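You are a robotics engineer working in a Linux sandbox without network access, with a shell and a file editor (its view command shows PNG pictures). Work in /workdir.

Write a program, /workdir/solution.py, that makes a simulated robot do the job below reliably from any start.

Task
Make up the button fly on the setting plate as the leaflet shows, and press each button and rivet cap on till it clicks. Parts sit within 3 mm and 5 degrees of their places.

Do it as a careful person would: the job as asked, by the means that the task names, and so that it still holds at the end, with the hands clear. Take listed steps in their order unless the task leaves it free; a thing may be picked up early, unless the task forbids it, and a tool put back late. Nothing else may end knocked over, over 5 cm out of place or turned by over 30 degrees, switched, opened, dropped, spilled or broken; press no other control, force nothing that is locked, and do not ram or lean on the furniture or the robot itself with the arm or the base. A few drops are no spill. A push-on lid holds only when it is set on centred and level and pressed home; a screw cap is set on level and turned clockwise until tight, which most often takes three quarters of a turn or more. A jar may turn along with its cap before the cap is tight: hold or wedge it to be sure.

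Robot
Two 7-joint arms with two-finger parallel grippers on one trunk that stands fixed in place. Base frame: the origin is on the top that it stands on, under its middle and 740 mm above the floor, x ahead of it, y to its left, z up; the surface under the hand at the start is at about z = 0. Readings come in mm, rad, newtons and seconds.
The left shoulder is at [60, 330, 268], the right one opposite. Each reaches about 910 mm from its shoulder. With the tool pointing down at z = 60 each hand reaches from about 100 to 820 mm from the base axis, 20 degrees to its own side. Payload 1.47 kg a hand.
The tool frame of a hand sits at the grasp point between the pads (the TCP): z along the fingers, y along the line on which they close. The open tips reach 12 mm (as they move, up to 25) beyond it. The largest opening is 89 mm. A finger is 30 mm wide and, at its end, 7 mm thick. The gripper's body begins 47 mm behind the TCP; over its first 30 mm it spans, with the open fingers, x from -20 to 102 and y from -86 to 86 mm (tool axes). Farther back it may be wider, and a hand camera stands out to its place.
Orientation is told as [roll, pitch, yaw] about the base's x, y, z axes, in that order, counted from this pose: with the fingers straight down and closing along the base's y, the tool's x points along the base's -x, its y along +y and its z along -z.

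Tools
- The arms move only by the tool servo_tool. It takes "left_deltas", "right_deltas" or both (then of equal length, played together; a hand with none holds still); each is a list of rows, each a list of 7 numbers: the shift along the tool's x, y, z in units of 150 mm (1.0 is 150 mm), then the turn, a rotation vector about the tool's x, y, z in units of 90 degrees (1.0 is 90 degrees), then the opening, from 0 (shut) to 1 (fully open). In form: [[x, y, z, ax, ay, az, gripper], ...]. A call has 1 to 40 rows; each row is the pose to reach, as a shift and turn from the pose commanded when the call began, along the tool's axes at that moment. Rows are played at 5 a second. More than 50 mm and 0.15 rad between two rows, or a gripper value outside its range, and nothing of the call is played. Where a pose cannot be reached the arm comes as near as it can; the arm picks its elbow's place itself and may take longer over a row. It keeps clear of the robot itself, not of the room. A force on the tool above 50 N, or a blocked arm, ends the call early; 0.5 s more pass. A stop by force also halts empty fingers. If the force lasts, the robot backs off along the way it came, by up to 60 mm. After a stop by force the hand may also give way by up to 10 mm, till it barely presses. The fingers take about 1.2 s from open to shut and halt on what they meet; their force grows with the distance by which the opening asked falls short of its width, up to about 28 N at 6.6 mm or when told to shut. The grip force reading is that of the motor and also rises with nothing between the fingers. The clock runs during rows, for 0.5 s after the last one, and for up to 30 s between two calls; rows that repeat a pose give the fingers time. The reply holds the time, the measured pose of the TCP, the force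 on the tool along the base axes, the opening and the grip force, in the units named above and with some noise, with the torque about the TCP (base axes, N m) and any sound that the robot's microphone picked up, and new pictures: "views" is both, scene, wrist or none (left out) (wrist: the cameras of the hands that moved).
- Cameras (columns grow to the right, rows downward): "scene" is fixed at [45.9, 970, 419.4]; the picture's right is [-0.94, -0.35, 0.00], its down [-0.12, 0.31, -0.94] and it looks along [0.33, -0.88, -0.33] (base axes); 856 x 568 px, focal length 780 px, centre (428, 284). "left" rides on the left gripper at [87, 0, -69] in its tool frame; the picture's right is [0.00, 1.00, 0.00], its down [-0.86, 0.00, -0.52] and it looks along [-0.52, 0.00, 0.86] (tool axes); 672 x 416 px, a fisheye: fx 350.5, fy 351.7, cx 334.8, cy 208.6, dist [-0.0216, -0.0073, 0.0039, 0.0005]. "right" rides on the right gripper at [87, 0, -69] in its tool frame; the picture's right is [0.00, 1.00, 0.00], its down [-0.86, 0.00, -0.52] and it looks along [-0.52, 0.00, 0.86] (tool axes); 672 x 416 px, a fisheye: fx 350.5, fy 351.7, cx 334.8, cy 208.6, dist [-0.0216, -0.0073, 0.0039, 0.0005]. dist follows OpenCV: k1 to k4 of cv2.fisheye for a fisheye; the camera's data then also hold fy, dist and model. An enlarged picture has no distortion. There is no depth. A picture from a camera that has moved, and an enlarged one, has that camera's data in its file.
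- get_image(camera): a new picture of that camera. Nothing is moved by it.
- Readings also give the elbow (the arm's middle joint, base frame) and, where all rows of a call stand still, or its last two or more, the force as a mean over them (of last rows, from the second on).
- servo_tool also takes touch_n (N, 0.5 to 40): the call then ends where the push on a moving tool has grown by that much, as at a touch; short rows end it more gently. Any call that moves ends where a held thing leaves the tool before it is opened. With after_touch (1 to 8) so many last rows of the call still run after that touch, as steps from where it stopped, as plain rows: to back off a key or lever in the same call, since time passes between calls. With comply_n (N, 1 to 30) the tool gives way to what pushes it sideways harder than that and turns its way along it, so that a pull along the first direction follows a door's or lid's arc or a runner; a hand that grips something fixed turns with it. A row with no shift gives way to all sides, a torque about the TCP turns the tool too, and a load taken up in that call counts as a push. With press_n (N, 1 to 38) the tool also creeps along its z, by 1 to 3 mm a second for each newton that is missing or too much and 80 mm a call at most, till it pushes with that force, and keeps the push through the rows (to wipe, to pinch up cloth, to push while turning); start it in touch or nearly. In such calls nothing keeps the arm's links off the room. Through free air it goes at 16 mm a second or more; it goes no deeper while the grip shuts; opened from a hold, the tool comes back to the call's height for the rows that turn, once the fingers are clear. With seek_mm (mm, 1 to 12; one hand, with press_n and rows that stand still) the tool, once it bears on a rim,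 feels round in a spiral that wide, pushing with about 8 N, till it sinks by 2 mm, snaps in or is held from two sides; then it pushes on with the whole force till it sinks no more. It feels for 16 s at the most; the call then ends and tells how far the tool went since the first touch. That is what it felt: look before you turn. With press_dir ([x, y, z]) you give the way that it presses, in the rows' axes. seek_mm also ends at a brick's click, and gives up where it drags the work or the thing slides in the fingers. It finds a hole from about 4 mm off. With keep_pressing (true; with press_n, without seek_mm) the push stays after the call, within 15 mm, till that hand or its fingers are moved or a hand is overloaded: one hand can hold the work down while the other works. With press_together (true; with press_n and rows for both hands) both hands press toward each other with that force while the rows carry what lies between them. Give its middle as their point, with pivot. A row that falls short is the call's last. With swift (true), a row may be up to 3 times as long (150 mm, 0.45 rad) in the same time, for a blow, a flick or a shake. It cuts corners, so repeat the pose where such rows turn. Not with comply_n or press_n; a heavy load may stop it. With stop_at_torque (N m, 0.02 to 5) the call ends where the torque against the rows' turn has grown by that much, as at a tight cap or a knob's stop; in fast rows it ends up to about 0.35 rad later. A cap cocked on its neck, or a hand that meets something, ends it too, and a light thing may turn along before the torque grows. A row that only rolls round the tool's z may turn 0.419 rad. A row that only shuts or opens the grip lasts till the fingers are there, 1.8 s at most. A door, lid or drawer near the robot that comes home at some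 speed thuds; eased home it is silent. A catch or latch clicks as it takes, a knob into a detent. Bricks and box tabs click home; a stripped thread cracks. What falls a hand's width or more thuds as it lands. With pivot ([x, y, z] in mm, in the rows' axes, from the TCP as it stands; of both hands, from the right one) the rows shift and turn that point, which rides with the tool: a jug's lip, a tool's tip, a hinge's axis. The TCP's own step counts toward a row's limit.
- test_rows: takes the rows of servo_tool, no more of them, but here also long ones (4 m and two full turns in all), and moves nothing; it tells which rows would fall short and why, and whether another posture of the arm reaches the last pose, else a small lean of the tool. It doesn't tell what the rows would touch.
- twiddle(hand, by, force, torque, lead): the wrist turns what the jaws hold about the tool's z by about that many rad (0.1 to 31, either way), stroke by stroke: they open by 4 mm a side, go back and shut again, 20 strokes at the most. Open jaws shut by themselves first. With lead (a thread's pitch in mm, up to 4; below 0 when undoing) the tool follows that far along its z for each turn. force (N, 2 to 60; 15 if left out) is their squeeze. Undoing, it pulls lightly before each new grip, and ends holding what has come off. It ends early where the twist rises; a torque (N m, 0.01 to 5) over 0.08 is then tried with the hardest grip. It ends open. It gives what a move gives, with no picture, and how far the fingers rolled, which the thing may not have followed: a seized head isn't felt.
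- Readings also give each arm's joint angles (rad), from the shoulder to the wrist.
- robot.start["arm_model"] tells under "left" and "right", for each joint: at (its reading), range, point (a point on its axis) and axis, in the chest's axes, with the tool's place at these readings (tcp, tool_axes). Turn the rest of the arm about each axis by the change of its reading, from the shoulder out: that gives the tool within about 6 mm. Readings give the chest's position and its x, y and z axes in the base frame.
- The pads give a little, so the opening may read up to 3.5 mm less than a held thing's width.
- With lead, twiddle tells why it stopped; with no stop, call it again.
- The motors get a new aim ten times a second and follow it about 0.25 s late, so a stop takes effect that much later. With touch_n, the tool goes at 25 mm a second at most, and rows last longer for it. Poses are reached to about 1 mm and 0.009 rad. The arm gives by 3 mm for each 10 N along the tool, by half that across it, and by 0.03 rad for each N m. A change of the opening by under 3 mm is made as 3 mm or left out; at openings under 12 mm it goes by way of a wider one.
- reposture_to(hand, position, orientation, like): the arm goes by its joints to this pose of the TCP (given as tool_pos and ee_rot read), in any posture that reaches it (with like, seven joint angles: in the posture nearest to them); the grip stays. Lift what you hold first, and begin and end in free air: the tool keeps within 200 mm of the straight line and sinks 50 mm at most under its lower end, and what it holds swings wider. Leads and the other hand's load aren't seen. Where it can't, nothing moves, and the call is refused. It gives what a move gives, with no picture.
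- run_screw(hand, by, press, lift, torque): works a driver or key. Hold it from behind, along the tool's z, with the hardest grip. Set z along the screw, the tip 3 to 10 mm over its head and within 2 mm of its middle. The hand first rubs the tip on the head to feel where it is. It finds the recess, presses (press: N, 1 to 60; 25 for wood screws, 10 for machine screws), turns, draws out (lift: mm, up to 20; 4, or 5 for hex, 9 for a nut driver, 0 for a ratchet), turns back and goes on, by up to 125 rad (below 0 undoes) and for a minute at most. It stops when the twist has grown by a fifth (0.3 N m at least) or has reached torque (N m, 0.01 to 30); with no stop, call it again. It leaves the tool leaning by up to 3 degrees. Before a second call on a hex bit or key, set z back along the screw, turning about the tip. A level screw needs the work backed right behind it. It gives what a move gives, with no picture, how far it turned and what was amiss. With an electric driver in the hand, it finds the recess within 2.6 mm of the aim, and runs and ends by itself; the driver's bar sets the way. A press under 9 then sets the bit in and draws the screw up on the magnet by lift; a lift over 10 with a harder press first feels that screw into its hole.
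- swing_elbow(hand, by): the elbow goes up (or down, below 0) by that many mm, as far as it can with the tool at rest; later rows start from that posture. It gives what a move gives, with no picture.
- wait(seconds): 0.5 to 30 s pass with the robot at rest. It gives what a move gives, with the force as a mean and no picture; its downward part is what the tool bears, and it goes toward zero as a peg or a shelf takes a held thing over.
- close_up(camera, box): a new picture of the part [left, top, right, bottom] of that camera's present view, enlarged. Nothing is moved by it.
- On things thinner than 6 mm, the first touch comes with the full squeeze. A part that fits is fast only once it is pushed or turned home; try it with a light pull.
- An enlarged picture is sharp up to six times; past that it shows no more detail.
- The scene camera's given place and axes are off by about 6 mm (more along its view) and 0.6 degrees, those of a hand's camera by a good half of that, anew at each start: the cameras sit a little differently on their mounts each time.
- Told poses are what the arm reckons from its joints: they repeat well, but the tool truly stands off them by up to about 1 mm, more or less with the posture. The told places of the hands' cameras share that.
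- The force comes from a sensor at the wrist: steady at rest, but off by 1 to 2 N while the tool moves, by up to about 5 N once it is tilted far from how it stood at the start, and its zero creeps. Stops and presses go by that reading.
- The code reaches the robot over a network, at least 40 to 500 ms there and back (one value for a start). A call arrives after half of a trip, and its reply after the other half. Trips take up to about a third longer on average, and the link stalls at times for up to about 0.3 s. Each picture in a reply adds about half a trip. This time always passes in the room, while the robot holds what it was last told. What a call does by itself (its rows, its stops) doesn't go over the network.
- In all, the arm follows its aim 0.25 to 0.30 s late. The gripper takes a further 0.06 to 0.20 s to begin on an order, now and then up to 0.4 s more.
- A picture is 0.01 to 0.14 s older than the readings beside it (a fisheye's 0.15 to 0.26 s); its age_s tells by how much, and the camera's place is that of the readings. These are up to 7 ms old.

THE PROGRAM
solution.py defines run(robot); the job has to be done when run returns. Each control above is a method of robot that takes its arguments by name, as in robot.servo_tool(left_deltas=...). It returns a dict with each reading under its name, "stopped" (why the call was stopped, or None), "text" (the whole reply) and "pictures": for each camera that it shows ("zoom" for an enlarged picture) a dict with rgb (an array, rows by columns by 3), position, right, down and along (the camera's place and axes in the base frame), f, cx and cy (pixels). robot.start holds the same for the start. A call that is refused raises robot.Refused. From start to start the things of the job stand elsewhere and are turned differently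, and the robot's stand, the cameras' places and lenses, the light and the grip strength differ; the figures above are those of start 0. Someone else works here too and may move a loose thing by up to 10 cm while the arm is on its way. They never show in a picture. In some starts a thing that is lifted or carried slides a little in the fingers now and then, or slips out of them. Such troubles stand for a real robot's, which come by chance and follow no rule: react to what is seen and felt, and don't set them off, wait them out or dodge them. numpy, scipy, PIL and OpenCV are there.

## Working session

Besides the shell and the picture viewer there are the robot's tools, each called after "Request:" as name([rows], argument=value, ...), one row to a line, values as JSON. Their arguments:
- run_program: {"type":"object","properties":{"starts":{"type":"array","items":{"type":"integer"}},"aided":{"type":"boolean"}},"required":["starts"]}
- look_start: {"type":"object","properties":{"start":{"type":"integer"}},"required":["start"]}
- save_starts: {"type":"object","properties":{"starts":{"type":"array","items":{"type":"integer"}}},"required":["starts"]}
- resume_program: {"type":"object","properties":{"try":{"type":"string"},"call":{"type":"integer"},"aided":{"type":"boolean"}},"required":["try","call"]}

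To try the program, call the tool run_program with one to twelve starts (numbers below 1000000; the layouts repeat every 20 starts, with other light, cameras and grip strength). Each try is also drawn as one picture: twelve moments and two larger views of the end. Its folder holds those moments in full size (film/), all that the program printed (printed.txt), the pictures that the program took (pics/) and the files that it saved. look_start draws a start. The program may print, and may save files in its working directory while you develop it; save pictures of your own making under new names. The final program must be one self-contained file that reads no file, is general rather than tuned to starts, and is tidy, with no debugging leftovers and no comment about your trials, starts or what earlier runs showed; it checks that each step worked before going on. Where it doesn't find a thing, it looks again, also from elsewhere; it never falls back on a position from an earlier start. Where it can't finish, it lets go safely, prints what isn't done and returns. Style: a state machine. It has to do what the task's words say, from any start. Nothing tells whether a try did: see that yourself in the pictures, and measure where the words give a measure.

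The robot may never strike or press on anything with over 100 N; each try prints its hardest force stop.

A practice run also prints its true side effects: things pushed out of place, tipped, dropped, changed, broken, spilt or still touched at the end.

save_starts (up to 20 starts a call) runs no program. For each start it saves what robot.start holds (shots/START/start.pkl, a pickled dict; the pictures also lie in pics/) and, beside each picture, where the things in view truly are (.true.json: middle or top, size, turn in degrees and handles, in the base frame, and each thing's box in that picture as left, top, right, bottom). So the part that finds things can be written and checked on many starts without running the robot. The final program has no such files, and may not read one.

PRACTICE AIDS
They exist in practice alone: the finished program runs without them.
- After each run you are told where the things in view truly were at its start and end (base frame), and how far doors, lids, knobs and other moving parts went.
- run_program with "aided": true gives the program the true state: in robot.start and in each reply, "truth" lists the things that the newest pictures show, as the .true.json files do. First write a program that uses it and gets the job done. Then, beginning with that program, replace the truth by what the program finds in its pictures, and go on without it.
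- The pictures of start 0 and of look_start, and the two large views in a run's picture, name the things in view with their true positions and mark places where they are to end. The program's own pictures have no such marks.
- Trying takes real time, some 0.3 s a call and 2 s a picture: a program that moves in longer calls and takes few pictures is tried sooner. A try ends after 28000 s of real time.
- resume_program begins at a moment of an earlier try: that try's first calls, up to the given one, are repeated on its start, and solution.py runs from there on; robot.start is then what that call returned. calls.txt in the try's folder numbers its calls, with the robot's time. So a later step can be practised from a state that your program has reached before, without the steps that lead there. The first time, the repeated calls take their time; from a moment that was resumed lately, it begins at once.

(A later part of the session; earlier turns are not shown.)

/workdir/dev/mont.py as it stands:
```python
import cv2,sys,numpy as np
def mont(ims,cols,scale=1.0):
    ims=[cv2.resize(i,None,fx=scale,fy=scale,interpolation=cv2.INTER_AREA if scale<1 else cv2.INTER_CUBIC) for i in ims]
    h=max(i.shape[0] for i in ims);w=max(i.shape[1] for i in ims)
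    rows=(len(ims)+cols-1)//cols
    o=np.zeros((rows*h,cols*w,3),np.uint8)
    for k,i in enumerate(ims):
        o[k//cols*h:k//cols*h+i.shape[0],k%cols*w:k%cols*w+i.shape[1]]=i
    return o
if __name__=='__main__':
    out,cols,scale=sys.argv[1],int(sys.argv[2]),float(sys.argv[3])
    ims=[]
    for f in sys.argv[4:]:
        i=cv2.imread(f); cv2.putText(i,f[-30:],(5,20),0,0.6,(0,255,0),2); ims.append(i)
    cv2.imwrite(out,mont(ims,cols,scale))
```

View /workdir/dev/m1.png

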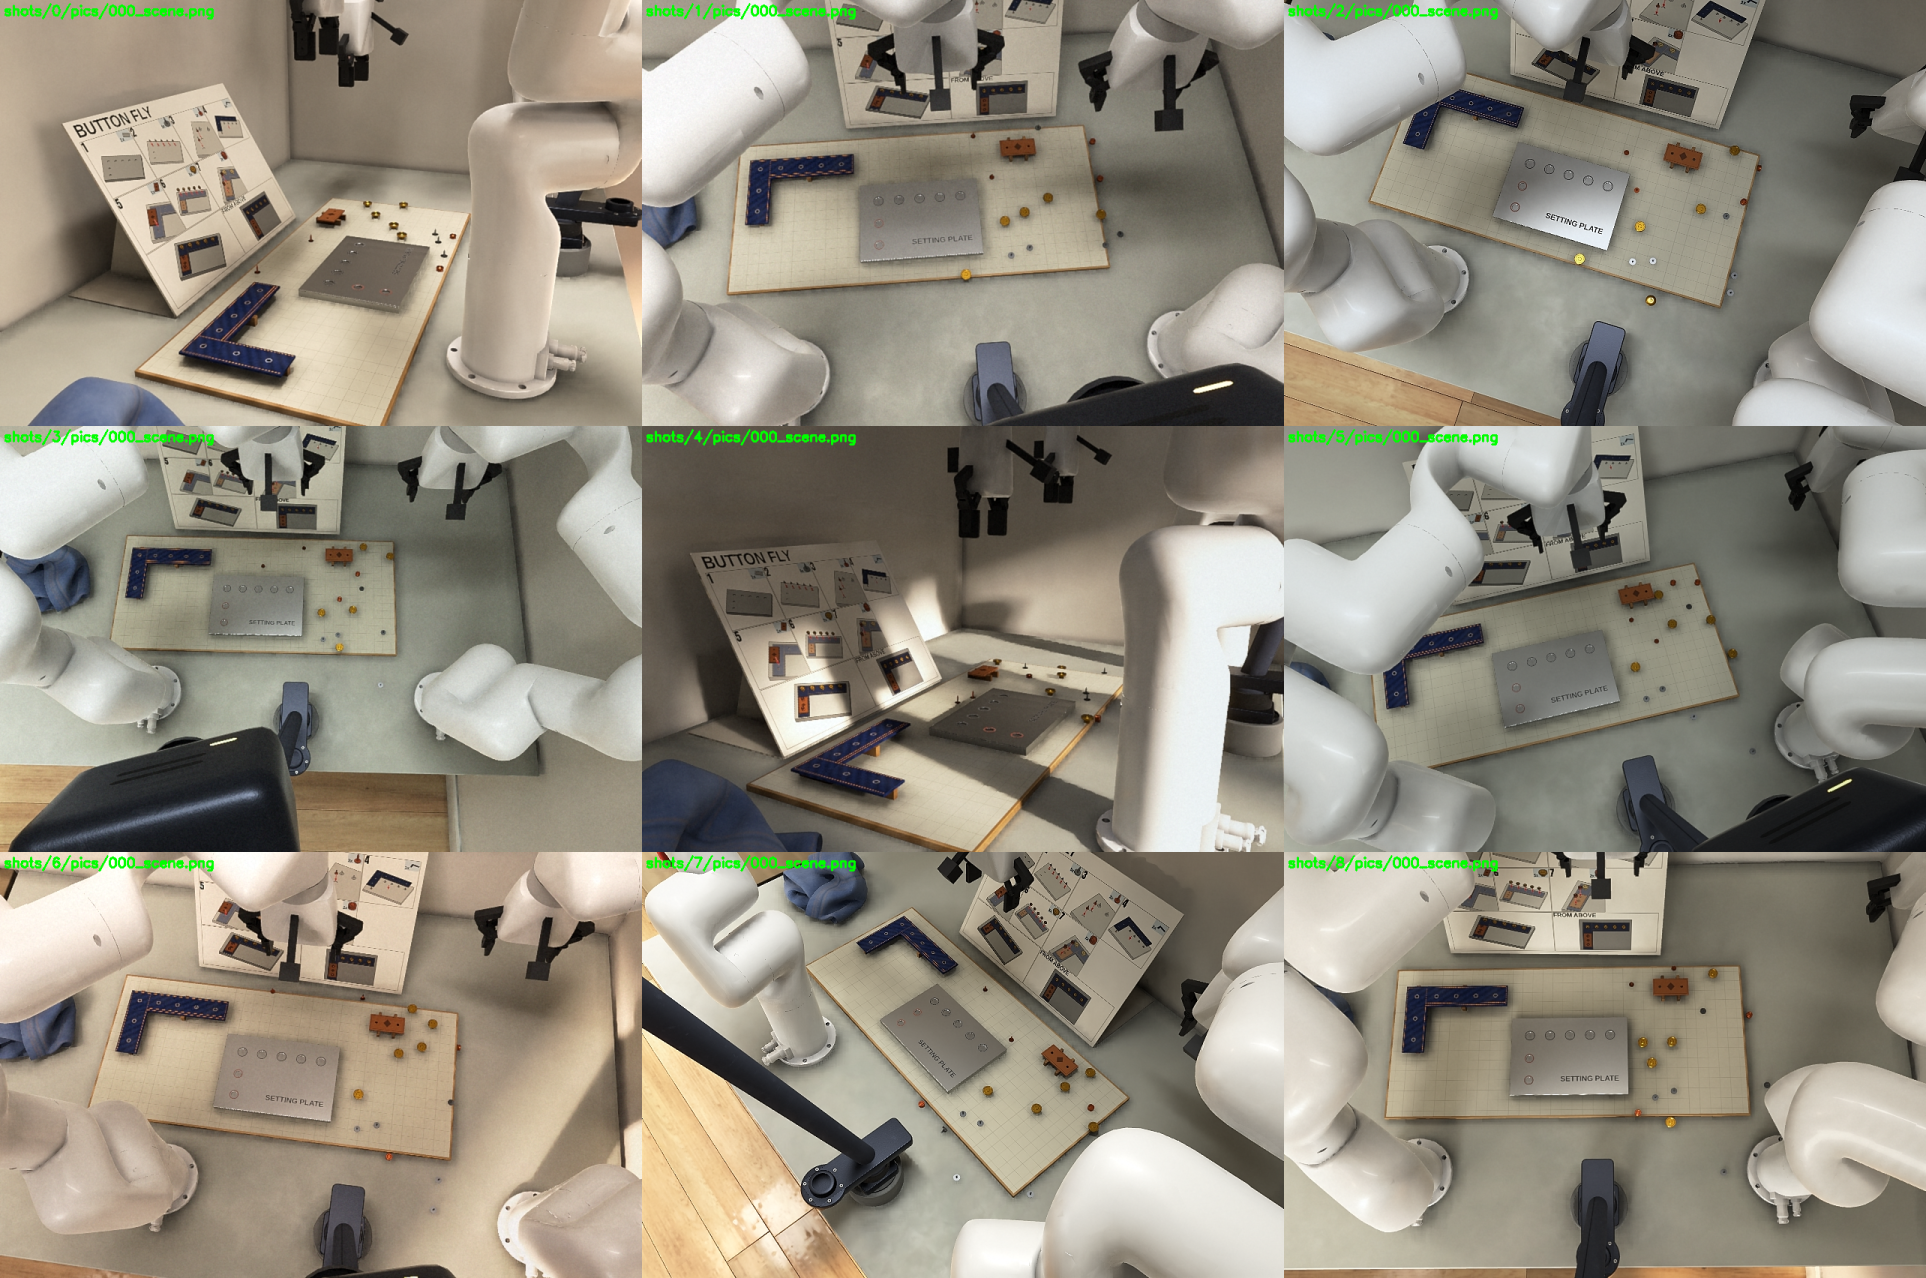

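View /workdir/dev/m2.png

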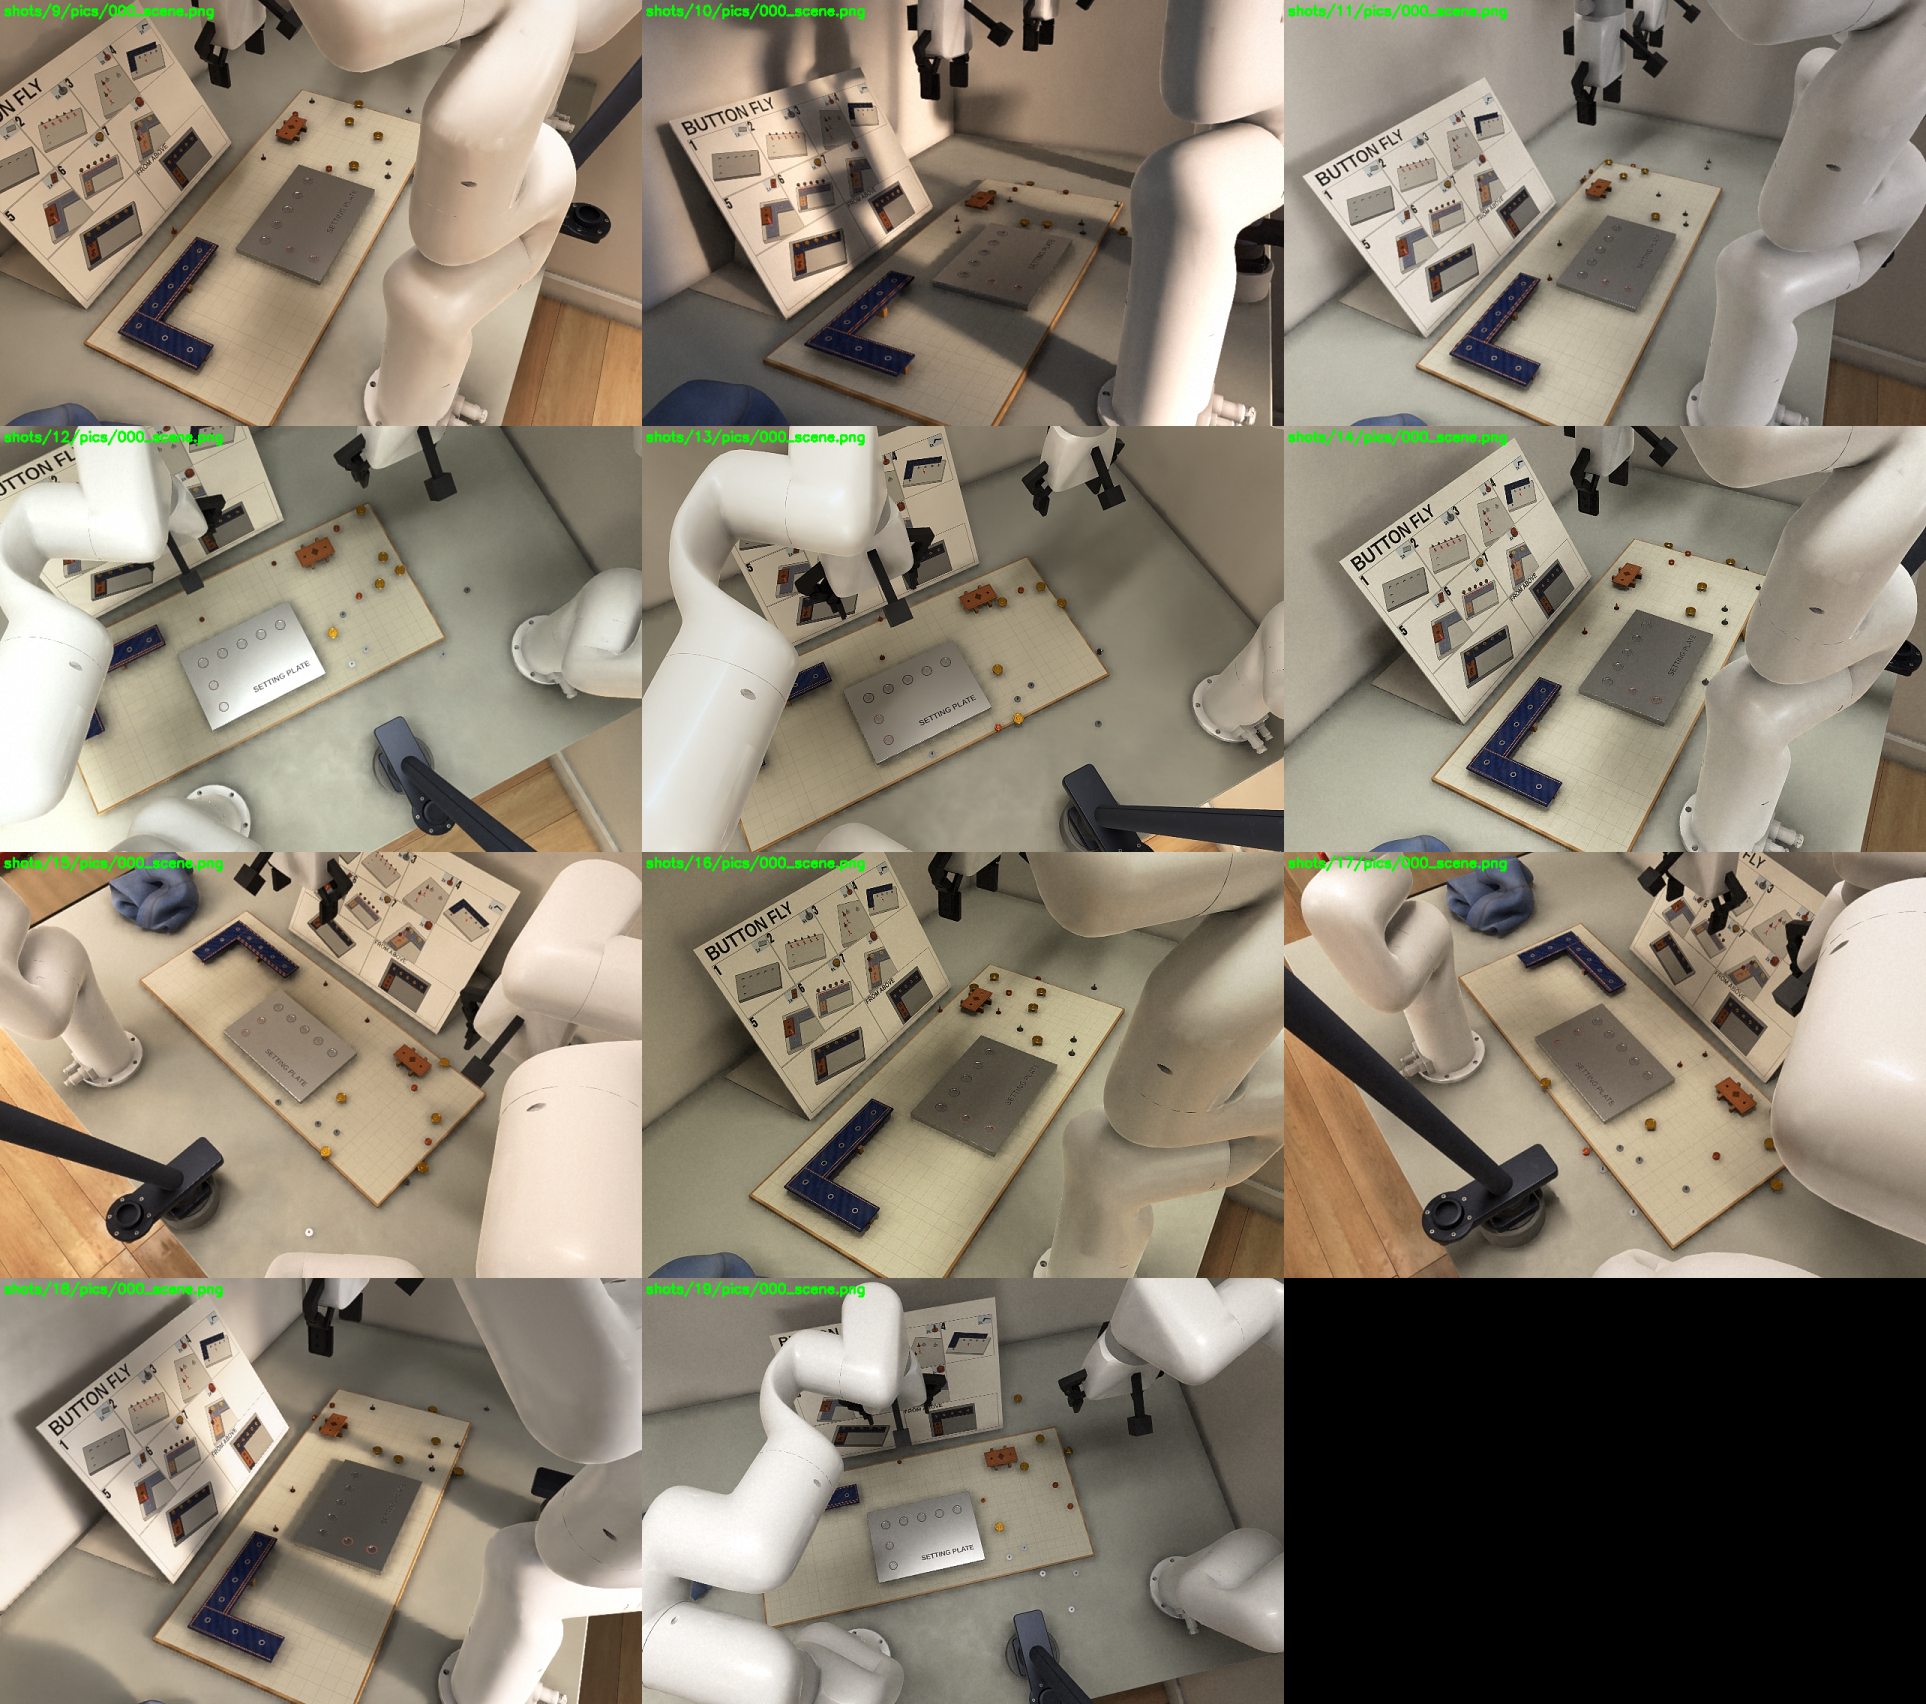

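```bash
cd /workdir; cat > dev/base.py <<'E'
import numpy as np, cv2, pickle
from scipy.spatial.transform import Rotation as Rot
R0 = np.diag([-1., 1., -1.])
def down(yaw=0., pitch=0.):
    return Rot.from_euler('z', yaw).as_matrix() @ Rot.from_euler('y', pitch).as_matrix() @ R0
class Arm:
    def __init__(s, robot, side, st):
        s.r, s.side, s.st = robot, side, st
        s.g = min(1., st['last'][side+'_width']/89.)
    @property
    def p(s): return np.array(s.st['last'][s.side+'_tool_pos'], float)
    @property
    def R(s): return Rot.from_euler('xyz', s.st['last'][s.side+'_ee_rot']).as_matrix() @ R0
    def go(s, p=None, R=None, w=None, step=40., hold=0, **kw):
        p0, Ra = s.p, s.R
        p = p0 if p is None else np.array(p, float); R = Ra if R is None else R
        if w is not None: s.g = w/89.
        d = Ra.T@(p-p0); rv = Rot.from_matrix(Ra.T@R).as_rotvec()
        n = int(max(1, np.ceil(np.linalg.norm(d)/step), np.ceil(np.linalg.norm(rv)/0.14)))
        rows = [list(d*k/n/150)+list(rv*k/n/(np.pi/2))+[s.g] for k in range(1, n+1)]
        rows += [rows[-1]]*hold
        rep = s.r.servo_tool(**{s.side+'_deltas': [[float(x) for x in r] for r in rows]}, **kw)
        s.st['last'] = rep
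        print(s.side, 'go', np.round(p,1), '->', s.p, rep[s.side+'_ee_rot'], rep[s.side+'_contact_force'], rep[s.side+'_width'], rep['stopped'], rep['clock'])
        return rep
E
cat dev/base.py > solution.py; cat >> solution.py <<'E'
def run(robot):
    st={'last':robot.start}
    L=Arm(robot,'left',st); Rr=Arm(robot,'right',st)
    print(dir(robot))
    for box in ([80,100,400,420],[100,150,260,270],[220,120,350,230],[150,220,300,340],[250,190,380,320],[210,290,330,400]):
        r=robot.close_up(camera='scene',box=box)
    print(r['text']); print({k:v for k,v in r['pictures']['zoom'].items() if k!='rgb'}, r['pictures']['zoom']['rgb'].shape, r.keys())
    r=L.go([330,130,200],down(0,0.5),views='wrist'); print(r['text'])
    L.go([330,150,70],down(0,0),views='wrist')
    robot.close_up(camera='left',box=[250,100,420,270])
    L.go([350,380,120],down(0,0),views='wrist')
    robot.close_up(camera='left',box=[150,50,520,330])
    Rr.go([300,-90,200],down(0,0.5),views='wrist')
    for p in ([260,0,14],[195,-5,15],[174,-35,13],[410,66,16],[410,-40,23]):
        Rr.go([p[0],p[1],p[2]+45],down(0,0),views='wrist')
        s=50 if p[2]<20 else 130
        r=robot.close_up(camera='right',box=[335-s,248-s,335+s,248+s])
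    print(r['text']); print({k:v for k,v in r['pictures']['zoom'].items() if k!='rgb'}, r['pictures']['zoom']['rgb'].shape, r.keys())
    Rr.go([300,-90,100],w=0,hold=6,views='wrist')
    Rr.go(w=12,hold=6,views='wrist')
    Rr.go(w=30,hold=6,views='wrist')
E
```

```text
(no output)
```

Request:
run_program(starts=[0], aided=true)

```text
start 0: the program ran to its end; ended at 26 s after 25 calls; force stops 0; side effects: none; picture: runs/002_start0/film.png
truly, at the start (base frame, mm): button tack middle [195.0, -5.0, 15.0], turned -90.0 degrees; button tack middle [207.0, -40.0, 15.0], turned -90.0 degrees; button tack middle [175.0, 51.0, 15.0], turned 143.0 degrees; button tack middle [160.0, -254.0, 6.0], turned -168.0 degrees; button tack middle [119.0, -88.0, 6.0], turned -116.0 degrees; rivet post middle [442.0, 215.0, 16.0], turned -3.0 degrees; rivet post middle [410.0, 66.0, 16.0], turned 9.0 degrees; denim fly piece middle [349.0, 373.0, 25.0], turned -90.0 degrees; leather patch middle [410.0, -40.0, 23.0], turned 0.0 degrees; jeans button middle [260.0, 0.0, 14.0], turned -90.0 degrees; jeans button middle [296.0, -165.0, 14.0], turned -21.0 degrees; jeans button middle [286.0, -44.0, 14.0], turned -25.0 degrees; jeans button middle [368.0, -146.0, 14.0], turned -168.0 degrees; jeans button middle [334.0, -89.0, 14.0], turned -128.0 degrees; rivet cap middle [172.0, 108.0, 13.0], turned 134.0 degrees; rivet cap middle [174.0, -35.0, 13.0], turned 4.0 degrees
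truly, at the end (base frame, mm): button tack middle [195.0, -5.0, 15.0], turned -90.0 degrees; button tack middle [207.0, -40.0, 15.0], turned -90.0 degrees; button tack middle [175.0, 51.0, 15.0], turned 143.0 degrees; button tack middle [160.0, -254.0, 6.0], turned -168.0 degrees; button tack middle [119.0, -88.0, 6.0], turned -116.0 degrees; rivet post middle [442.0, 215.0, 16.0], turned -3.0 degrees; rivet post middle [410.0, 66.0, 16.0], turned 9.0 degrees; denim fly piece middle [349.0, 373.0, 25.0], turned -90.0 degrees; leather patch middle [410.0, -40.0, 23.0], turned 0.0 degrees; jeans button middle [260.0, 0.0, 14.0], turned -90.0 degrees; jeans button middle [296.0, -165.0, 14.0], turned -21.0 degrees; jeans button middle [286.0, -44.0, 14.0], turned -25.0 degrees; jeans button middle [368.0, -146.0, 14.0], turned -168.0 degrees; jeans button middle [334.0, -89.0, 14.0], turned -128.0 degrees; rivet cap middle [172.0, 108.0, 13.0], turned 134.0 degrees; rivet cap middle [174.0, -35.0, 13.0], turned 4.0 degrees
} (568, 856, 3) dict_keys(['stopped', 'text', '5.16 times; it has an f, cx and cy of its own', 'truth', 'pictures'])
left go [330. 130. 200.] -> [329.6 129.9 199.6] [0.002, 0.499, 0.005] [0.2, -1.5, -0.7] 88.8 None 2.7
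clock: 2.7
left_tool_pos: [329.6, 129.9, 199.6]
left_ee_rot: [0.002, 0.499, 0.005]
left_contact_force: [0.2, -1.5, -0.7]
left_moment: [0.22, 0.03, -0.1]
left_width: 88.8
left_gripper_force: 0.1
left_joint angles: [0.991, -0.065, -0.503, 2.182, 0.201, 1.466, -2.707]
left_elbow: [95.8, 321.0, 563.0]
right_tool_pos: [417.7, -199.3, 265.8]
right_ee_rot: [0.0, 0.0, 0.0]
right_contact_force: [0.1, 0.0, 0.0]
right_moment: [0.0, 0.01, 0.0]
right_width: 88.8
right_gripper_force: 0.0
right_joint angles: [0.6, -0.33, -0.222, 2.257, -0.077, 1.21, -2.724]
right_elbow: [28.0, -366.0, 562.0]
left joints allow a turn about the tool's z of: [0.349, -5.76]
chest position: [0.1, 0.1, 268.1]
chest axes: [[1.0, 0.0, 0.0], [0.0, 1.0, 0.0], [0.0, 0.0, 1.0]]
left go [330. 150.  70.] -> [330.3 149.6  69.5] [0.0, 0.005, -0.002] [0.3, -0.2, -0.7] 88.8 None 4.4
left go [350. 380. 120.] -> [350.7 379.6 120.1] [-0.004, -0.006, -0.004] [0.2, 0.0, -0.2] 88.8 None 7.3
right go [300. -90. 200.] -> [299.9 -89.8 200.2] [-0.005, 0.497, -0.003] [0.0, -0.8, -0.8] 88.8 None 9.4
right go [260.   0.  59.] -> [260.    0.3  60.3] [0.002, 0.007, -0.002] [0.2, -0.2, 0.0] 88.8 None 11.2
right go [195.  -5.  60.] -> [194.6  -5.2  58.8] [0.007, -0.003, 0.003] [-0.1, -0.1, -0.2] 88.8 None 12.6
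right go [174. -35.  58.] -> [174.5 -35.1  58. ] [0.0, -0.005, 0.004] [0.6, -0.3, -0.3] 88.8 None 13.8
right go [410.  66.  61.] -> [410.6  64.9  59.4] [-0.009, 0.007, -0.004] [0.2, -0.6, -0.8] 88.8 None 16.1
right go [410. -40.  68.] -> [408.9 -40.   68.3] [0.005, -0.005, -0.004] [0.8, 0.1, 0.1] 88.8 None 17.7
2.23 times; it has an f, cx and cy of its own
{'position': array([321.3, -38.5, 137.2]), 'right': array([0.0038, 1.    , 0.0048]), 'down': array([ 0.8548, -0.0057,  0.5189]), 'along': array([ 0.5189,  0.0021, -0.8548]), 'f': 782.2, 'cx': 335.4, 'cy': 226.4, 'age_s': 0.191} (672, 672, 3) dict_keys(['stopped', 'text', '2.23 times; it has an f, cx and cy of its own', 'truth', 'pictures'])
right go [300. -90. 100.] -> [300.8 -90.3  99.8] [0.004, 0.0, -0.005] [0.6, -0.3, -0.1] 0.0 None 20.6
right go [300.8 -90.3  99.8] -> [300.8 -90.3  99.7] [0.004, 0.0, -0.005] [0.6, -0.1, -0.3] 12.0 None 23.2
right go [300.8 -90.3  99.7] -> [300.8 -90.4  99.7] [0.004, 0.0, -0.005] [0.6, -0.1, -0.2] 30.0 None 25.7
```

```bash
cd /workdir; ls runs/002_start0 runs/002_start0/*/; cat runs/002_start0/calls.txt | cut -c1-200; head -8 runs/002_start0/printed.txt | cut -c1-1500
```

```text
runs/002_start0:
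calls.txt
film
film.png
pics
printed.txt
solution.py

runs/002_start0/film/:
00_0s.png
01_0s.png
02_7s.png
03_7s.png
04_13s.png
05_13s.png
06_18s.png
07_18s.png
08_23s.png
09_23s.png
10_26s.png
11_26s.png

runs/002_start0/pics/:
000_left.json
000_left.png
000_right.json
000_right.png
000_scene.json
000_scene.png
001_zoom.json
001_zoom.png
002_zoom.json
002_zoom.png
003_zoom.json
003_zoom.png
004_zoom.json
004_zoom.png
005_zoom.json
005_zoom.png
006_zoom.json
006_zoom.png
007_left.json
007_left.png
008_left.json
008_left.png
009_zoom.json
009_zoom.png
010_left.json
010_left.png
012_zoom.json
012_zoom.png
013_right.json
013_right.png
014_right.json
014_right.png
015_zoom.json
015_zoom.png
016_right.json
016_right.png
018_zoom.json
018_zoom.png
019_right.json
019_right.png
020_zoom.json
020_zoom.png
021_right.json
021_right.png
022_zoom.json
022_zoom.png
023_right.json
023_right.png
025_zoom.json
025_zoom.png
026_right.json
026_right.png
027_right.json
027_right.png
029_right.json
029_right.png
1 0.1 s close_up
2 0.3 s close_up
3 0.5 s close_up
4 0.7 s close_up
5 0.9 s close_up
6 1.1 s close_up
7 2.7 s servo_tool
8 4.4 s servo_tool
9 4.5 s close_up
10 7.3 s servo_tool
11 7.5 s close_up
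12 9.4 s servo_tool
13 11.2 s servo_tool
14 11.4 s close_up
15 12.6 s servo_tool
16 12.8 s close_up
17 13.8 s servo_tool
18 14.0 s close_up
19 16.1 s servo_tool
20 16.3 s close_up
21 17.7 s servo_tool
22 17.9 s close_up
23 20.6 s servo_tool
24 23.2 s servo_tool
25 25.7 s servo_tool
['Refused', '__class__', '__copy__', '__deepcopy__', '__delattr__', '__dict__', '__dir__', '__doc__', '__eq__', '__firstlineno__', '__format__', '__ge__', '__getattr__', '__getattribute__', '__getstate__', '__gt__', '__hash__', '__init__', '__init_subclass__', '__le__', '__lt__', '__module__', '__ne__', '__new__', '__reduce__', '__reduce_ex__', '__repr__', '__setattr__', '__sizeof__', '__static_attributes__', '__str__', '__subclasshook__', '__weakref__', '_answer', '_n', 'start']
5.16 times; it has an f, cx and cy of its own
{'position': array([ 45.9, 970. , 419.4]), 'right': array([-0.9361, -0.3518,  0.    ]), 'down': array([-0.1178,  0.3135, -0.9423]), 'along': array([ 0.3315, -0.882 , -0.3349]), 'f': 4029.1, 'cx': 1243.9, 'cy': -31.0, 'age_s': 0.033} (568, 856, 3) dict_keys(['stopped', 'text', '5.16 times; it has an f, cx and cy of its own', 'truth', 'pictures'])
left go [330. 130. 200.] -> [329.6 129.9 199.6] [0.002, 0.499, 0.005] [0.2, -1.5, -0.7] 88.8 None 2.7
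clock: 2.7
left_tool_pos: [329.6, 129.9, 199.6]
left_ee_rot: [0.002, 0.499, 0.005]
left_contact_force: [0.2, -1.5, -0.7]
```

View /workdir/runs/002_start0/film.png

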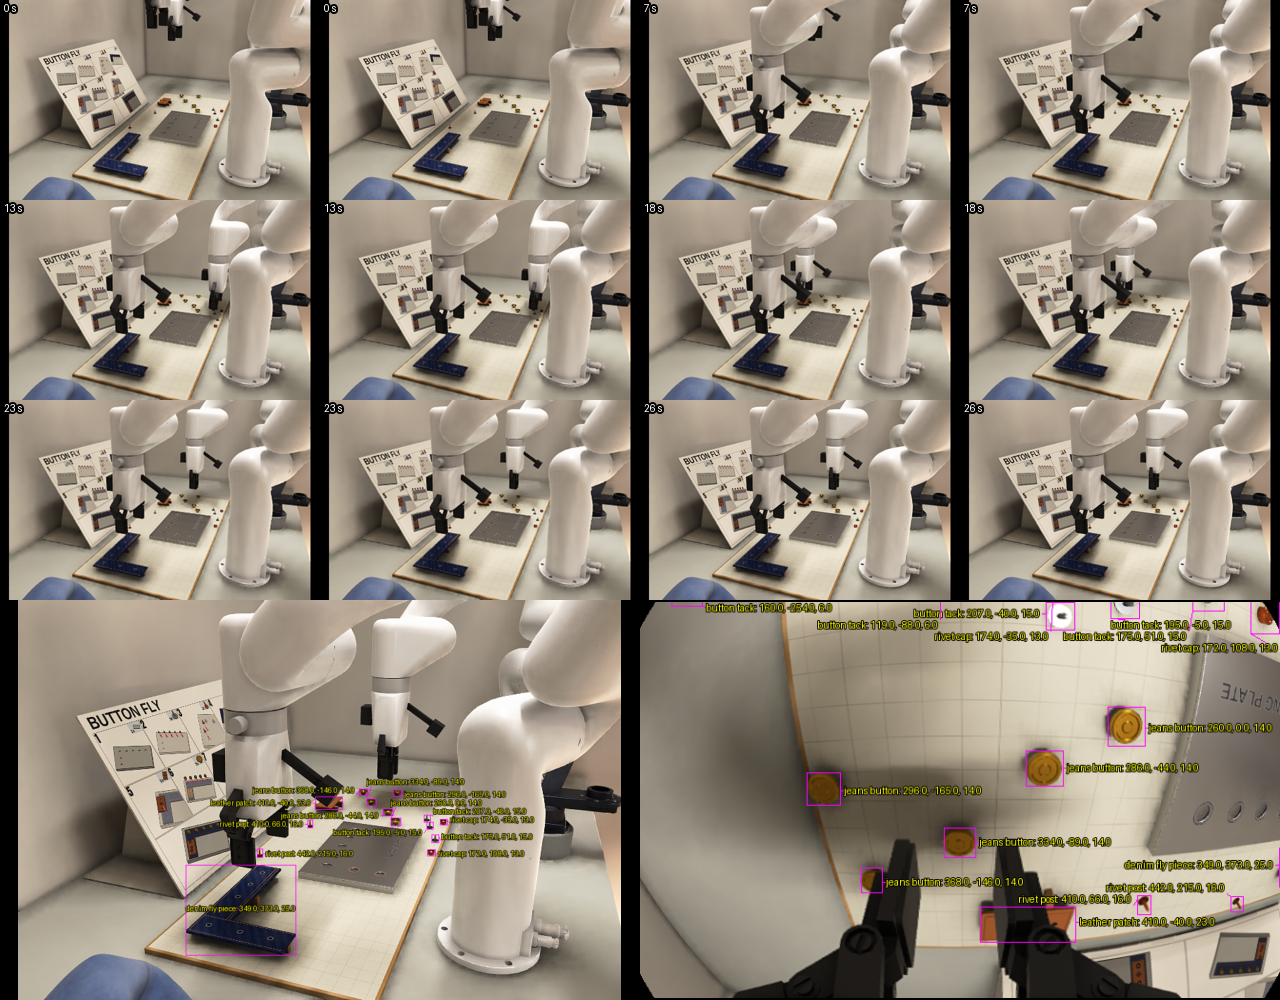

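```bash
cd /workdir; P=runs/002_start0/pics; python3 dev/mont.py dev/m1.png 3 0.75 $P/00[1-6]_zoom.png; python3 dev/mont.py dev/m2.png 4 0.7 $P/{009,012,015,018,020,022,025}_zoom.png;  python3 dev/mont.py dev/m3.png 3 0.9 $P/0{07,08,10}_left.png $P/0{13,16,23,26,27,29}_right.png
```

```text
(no output)
```

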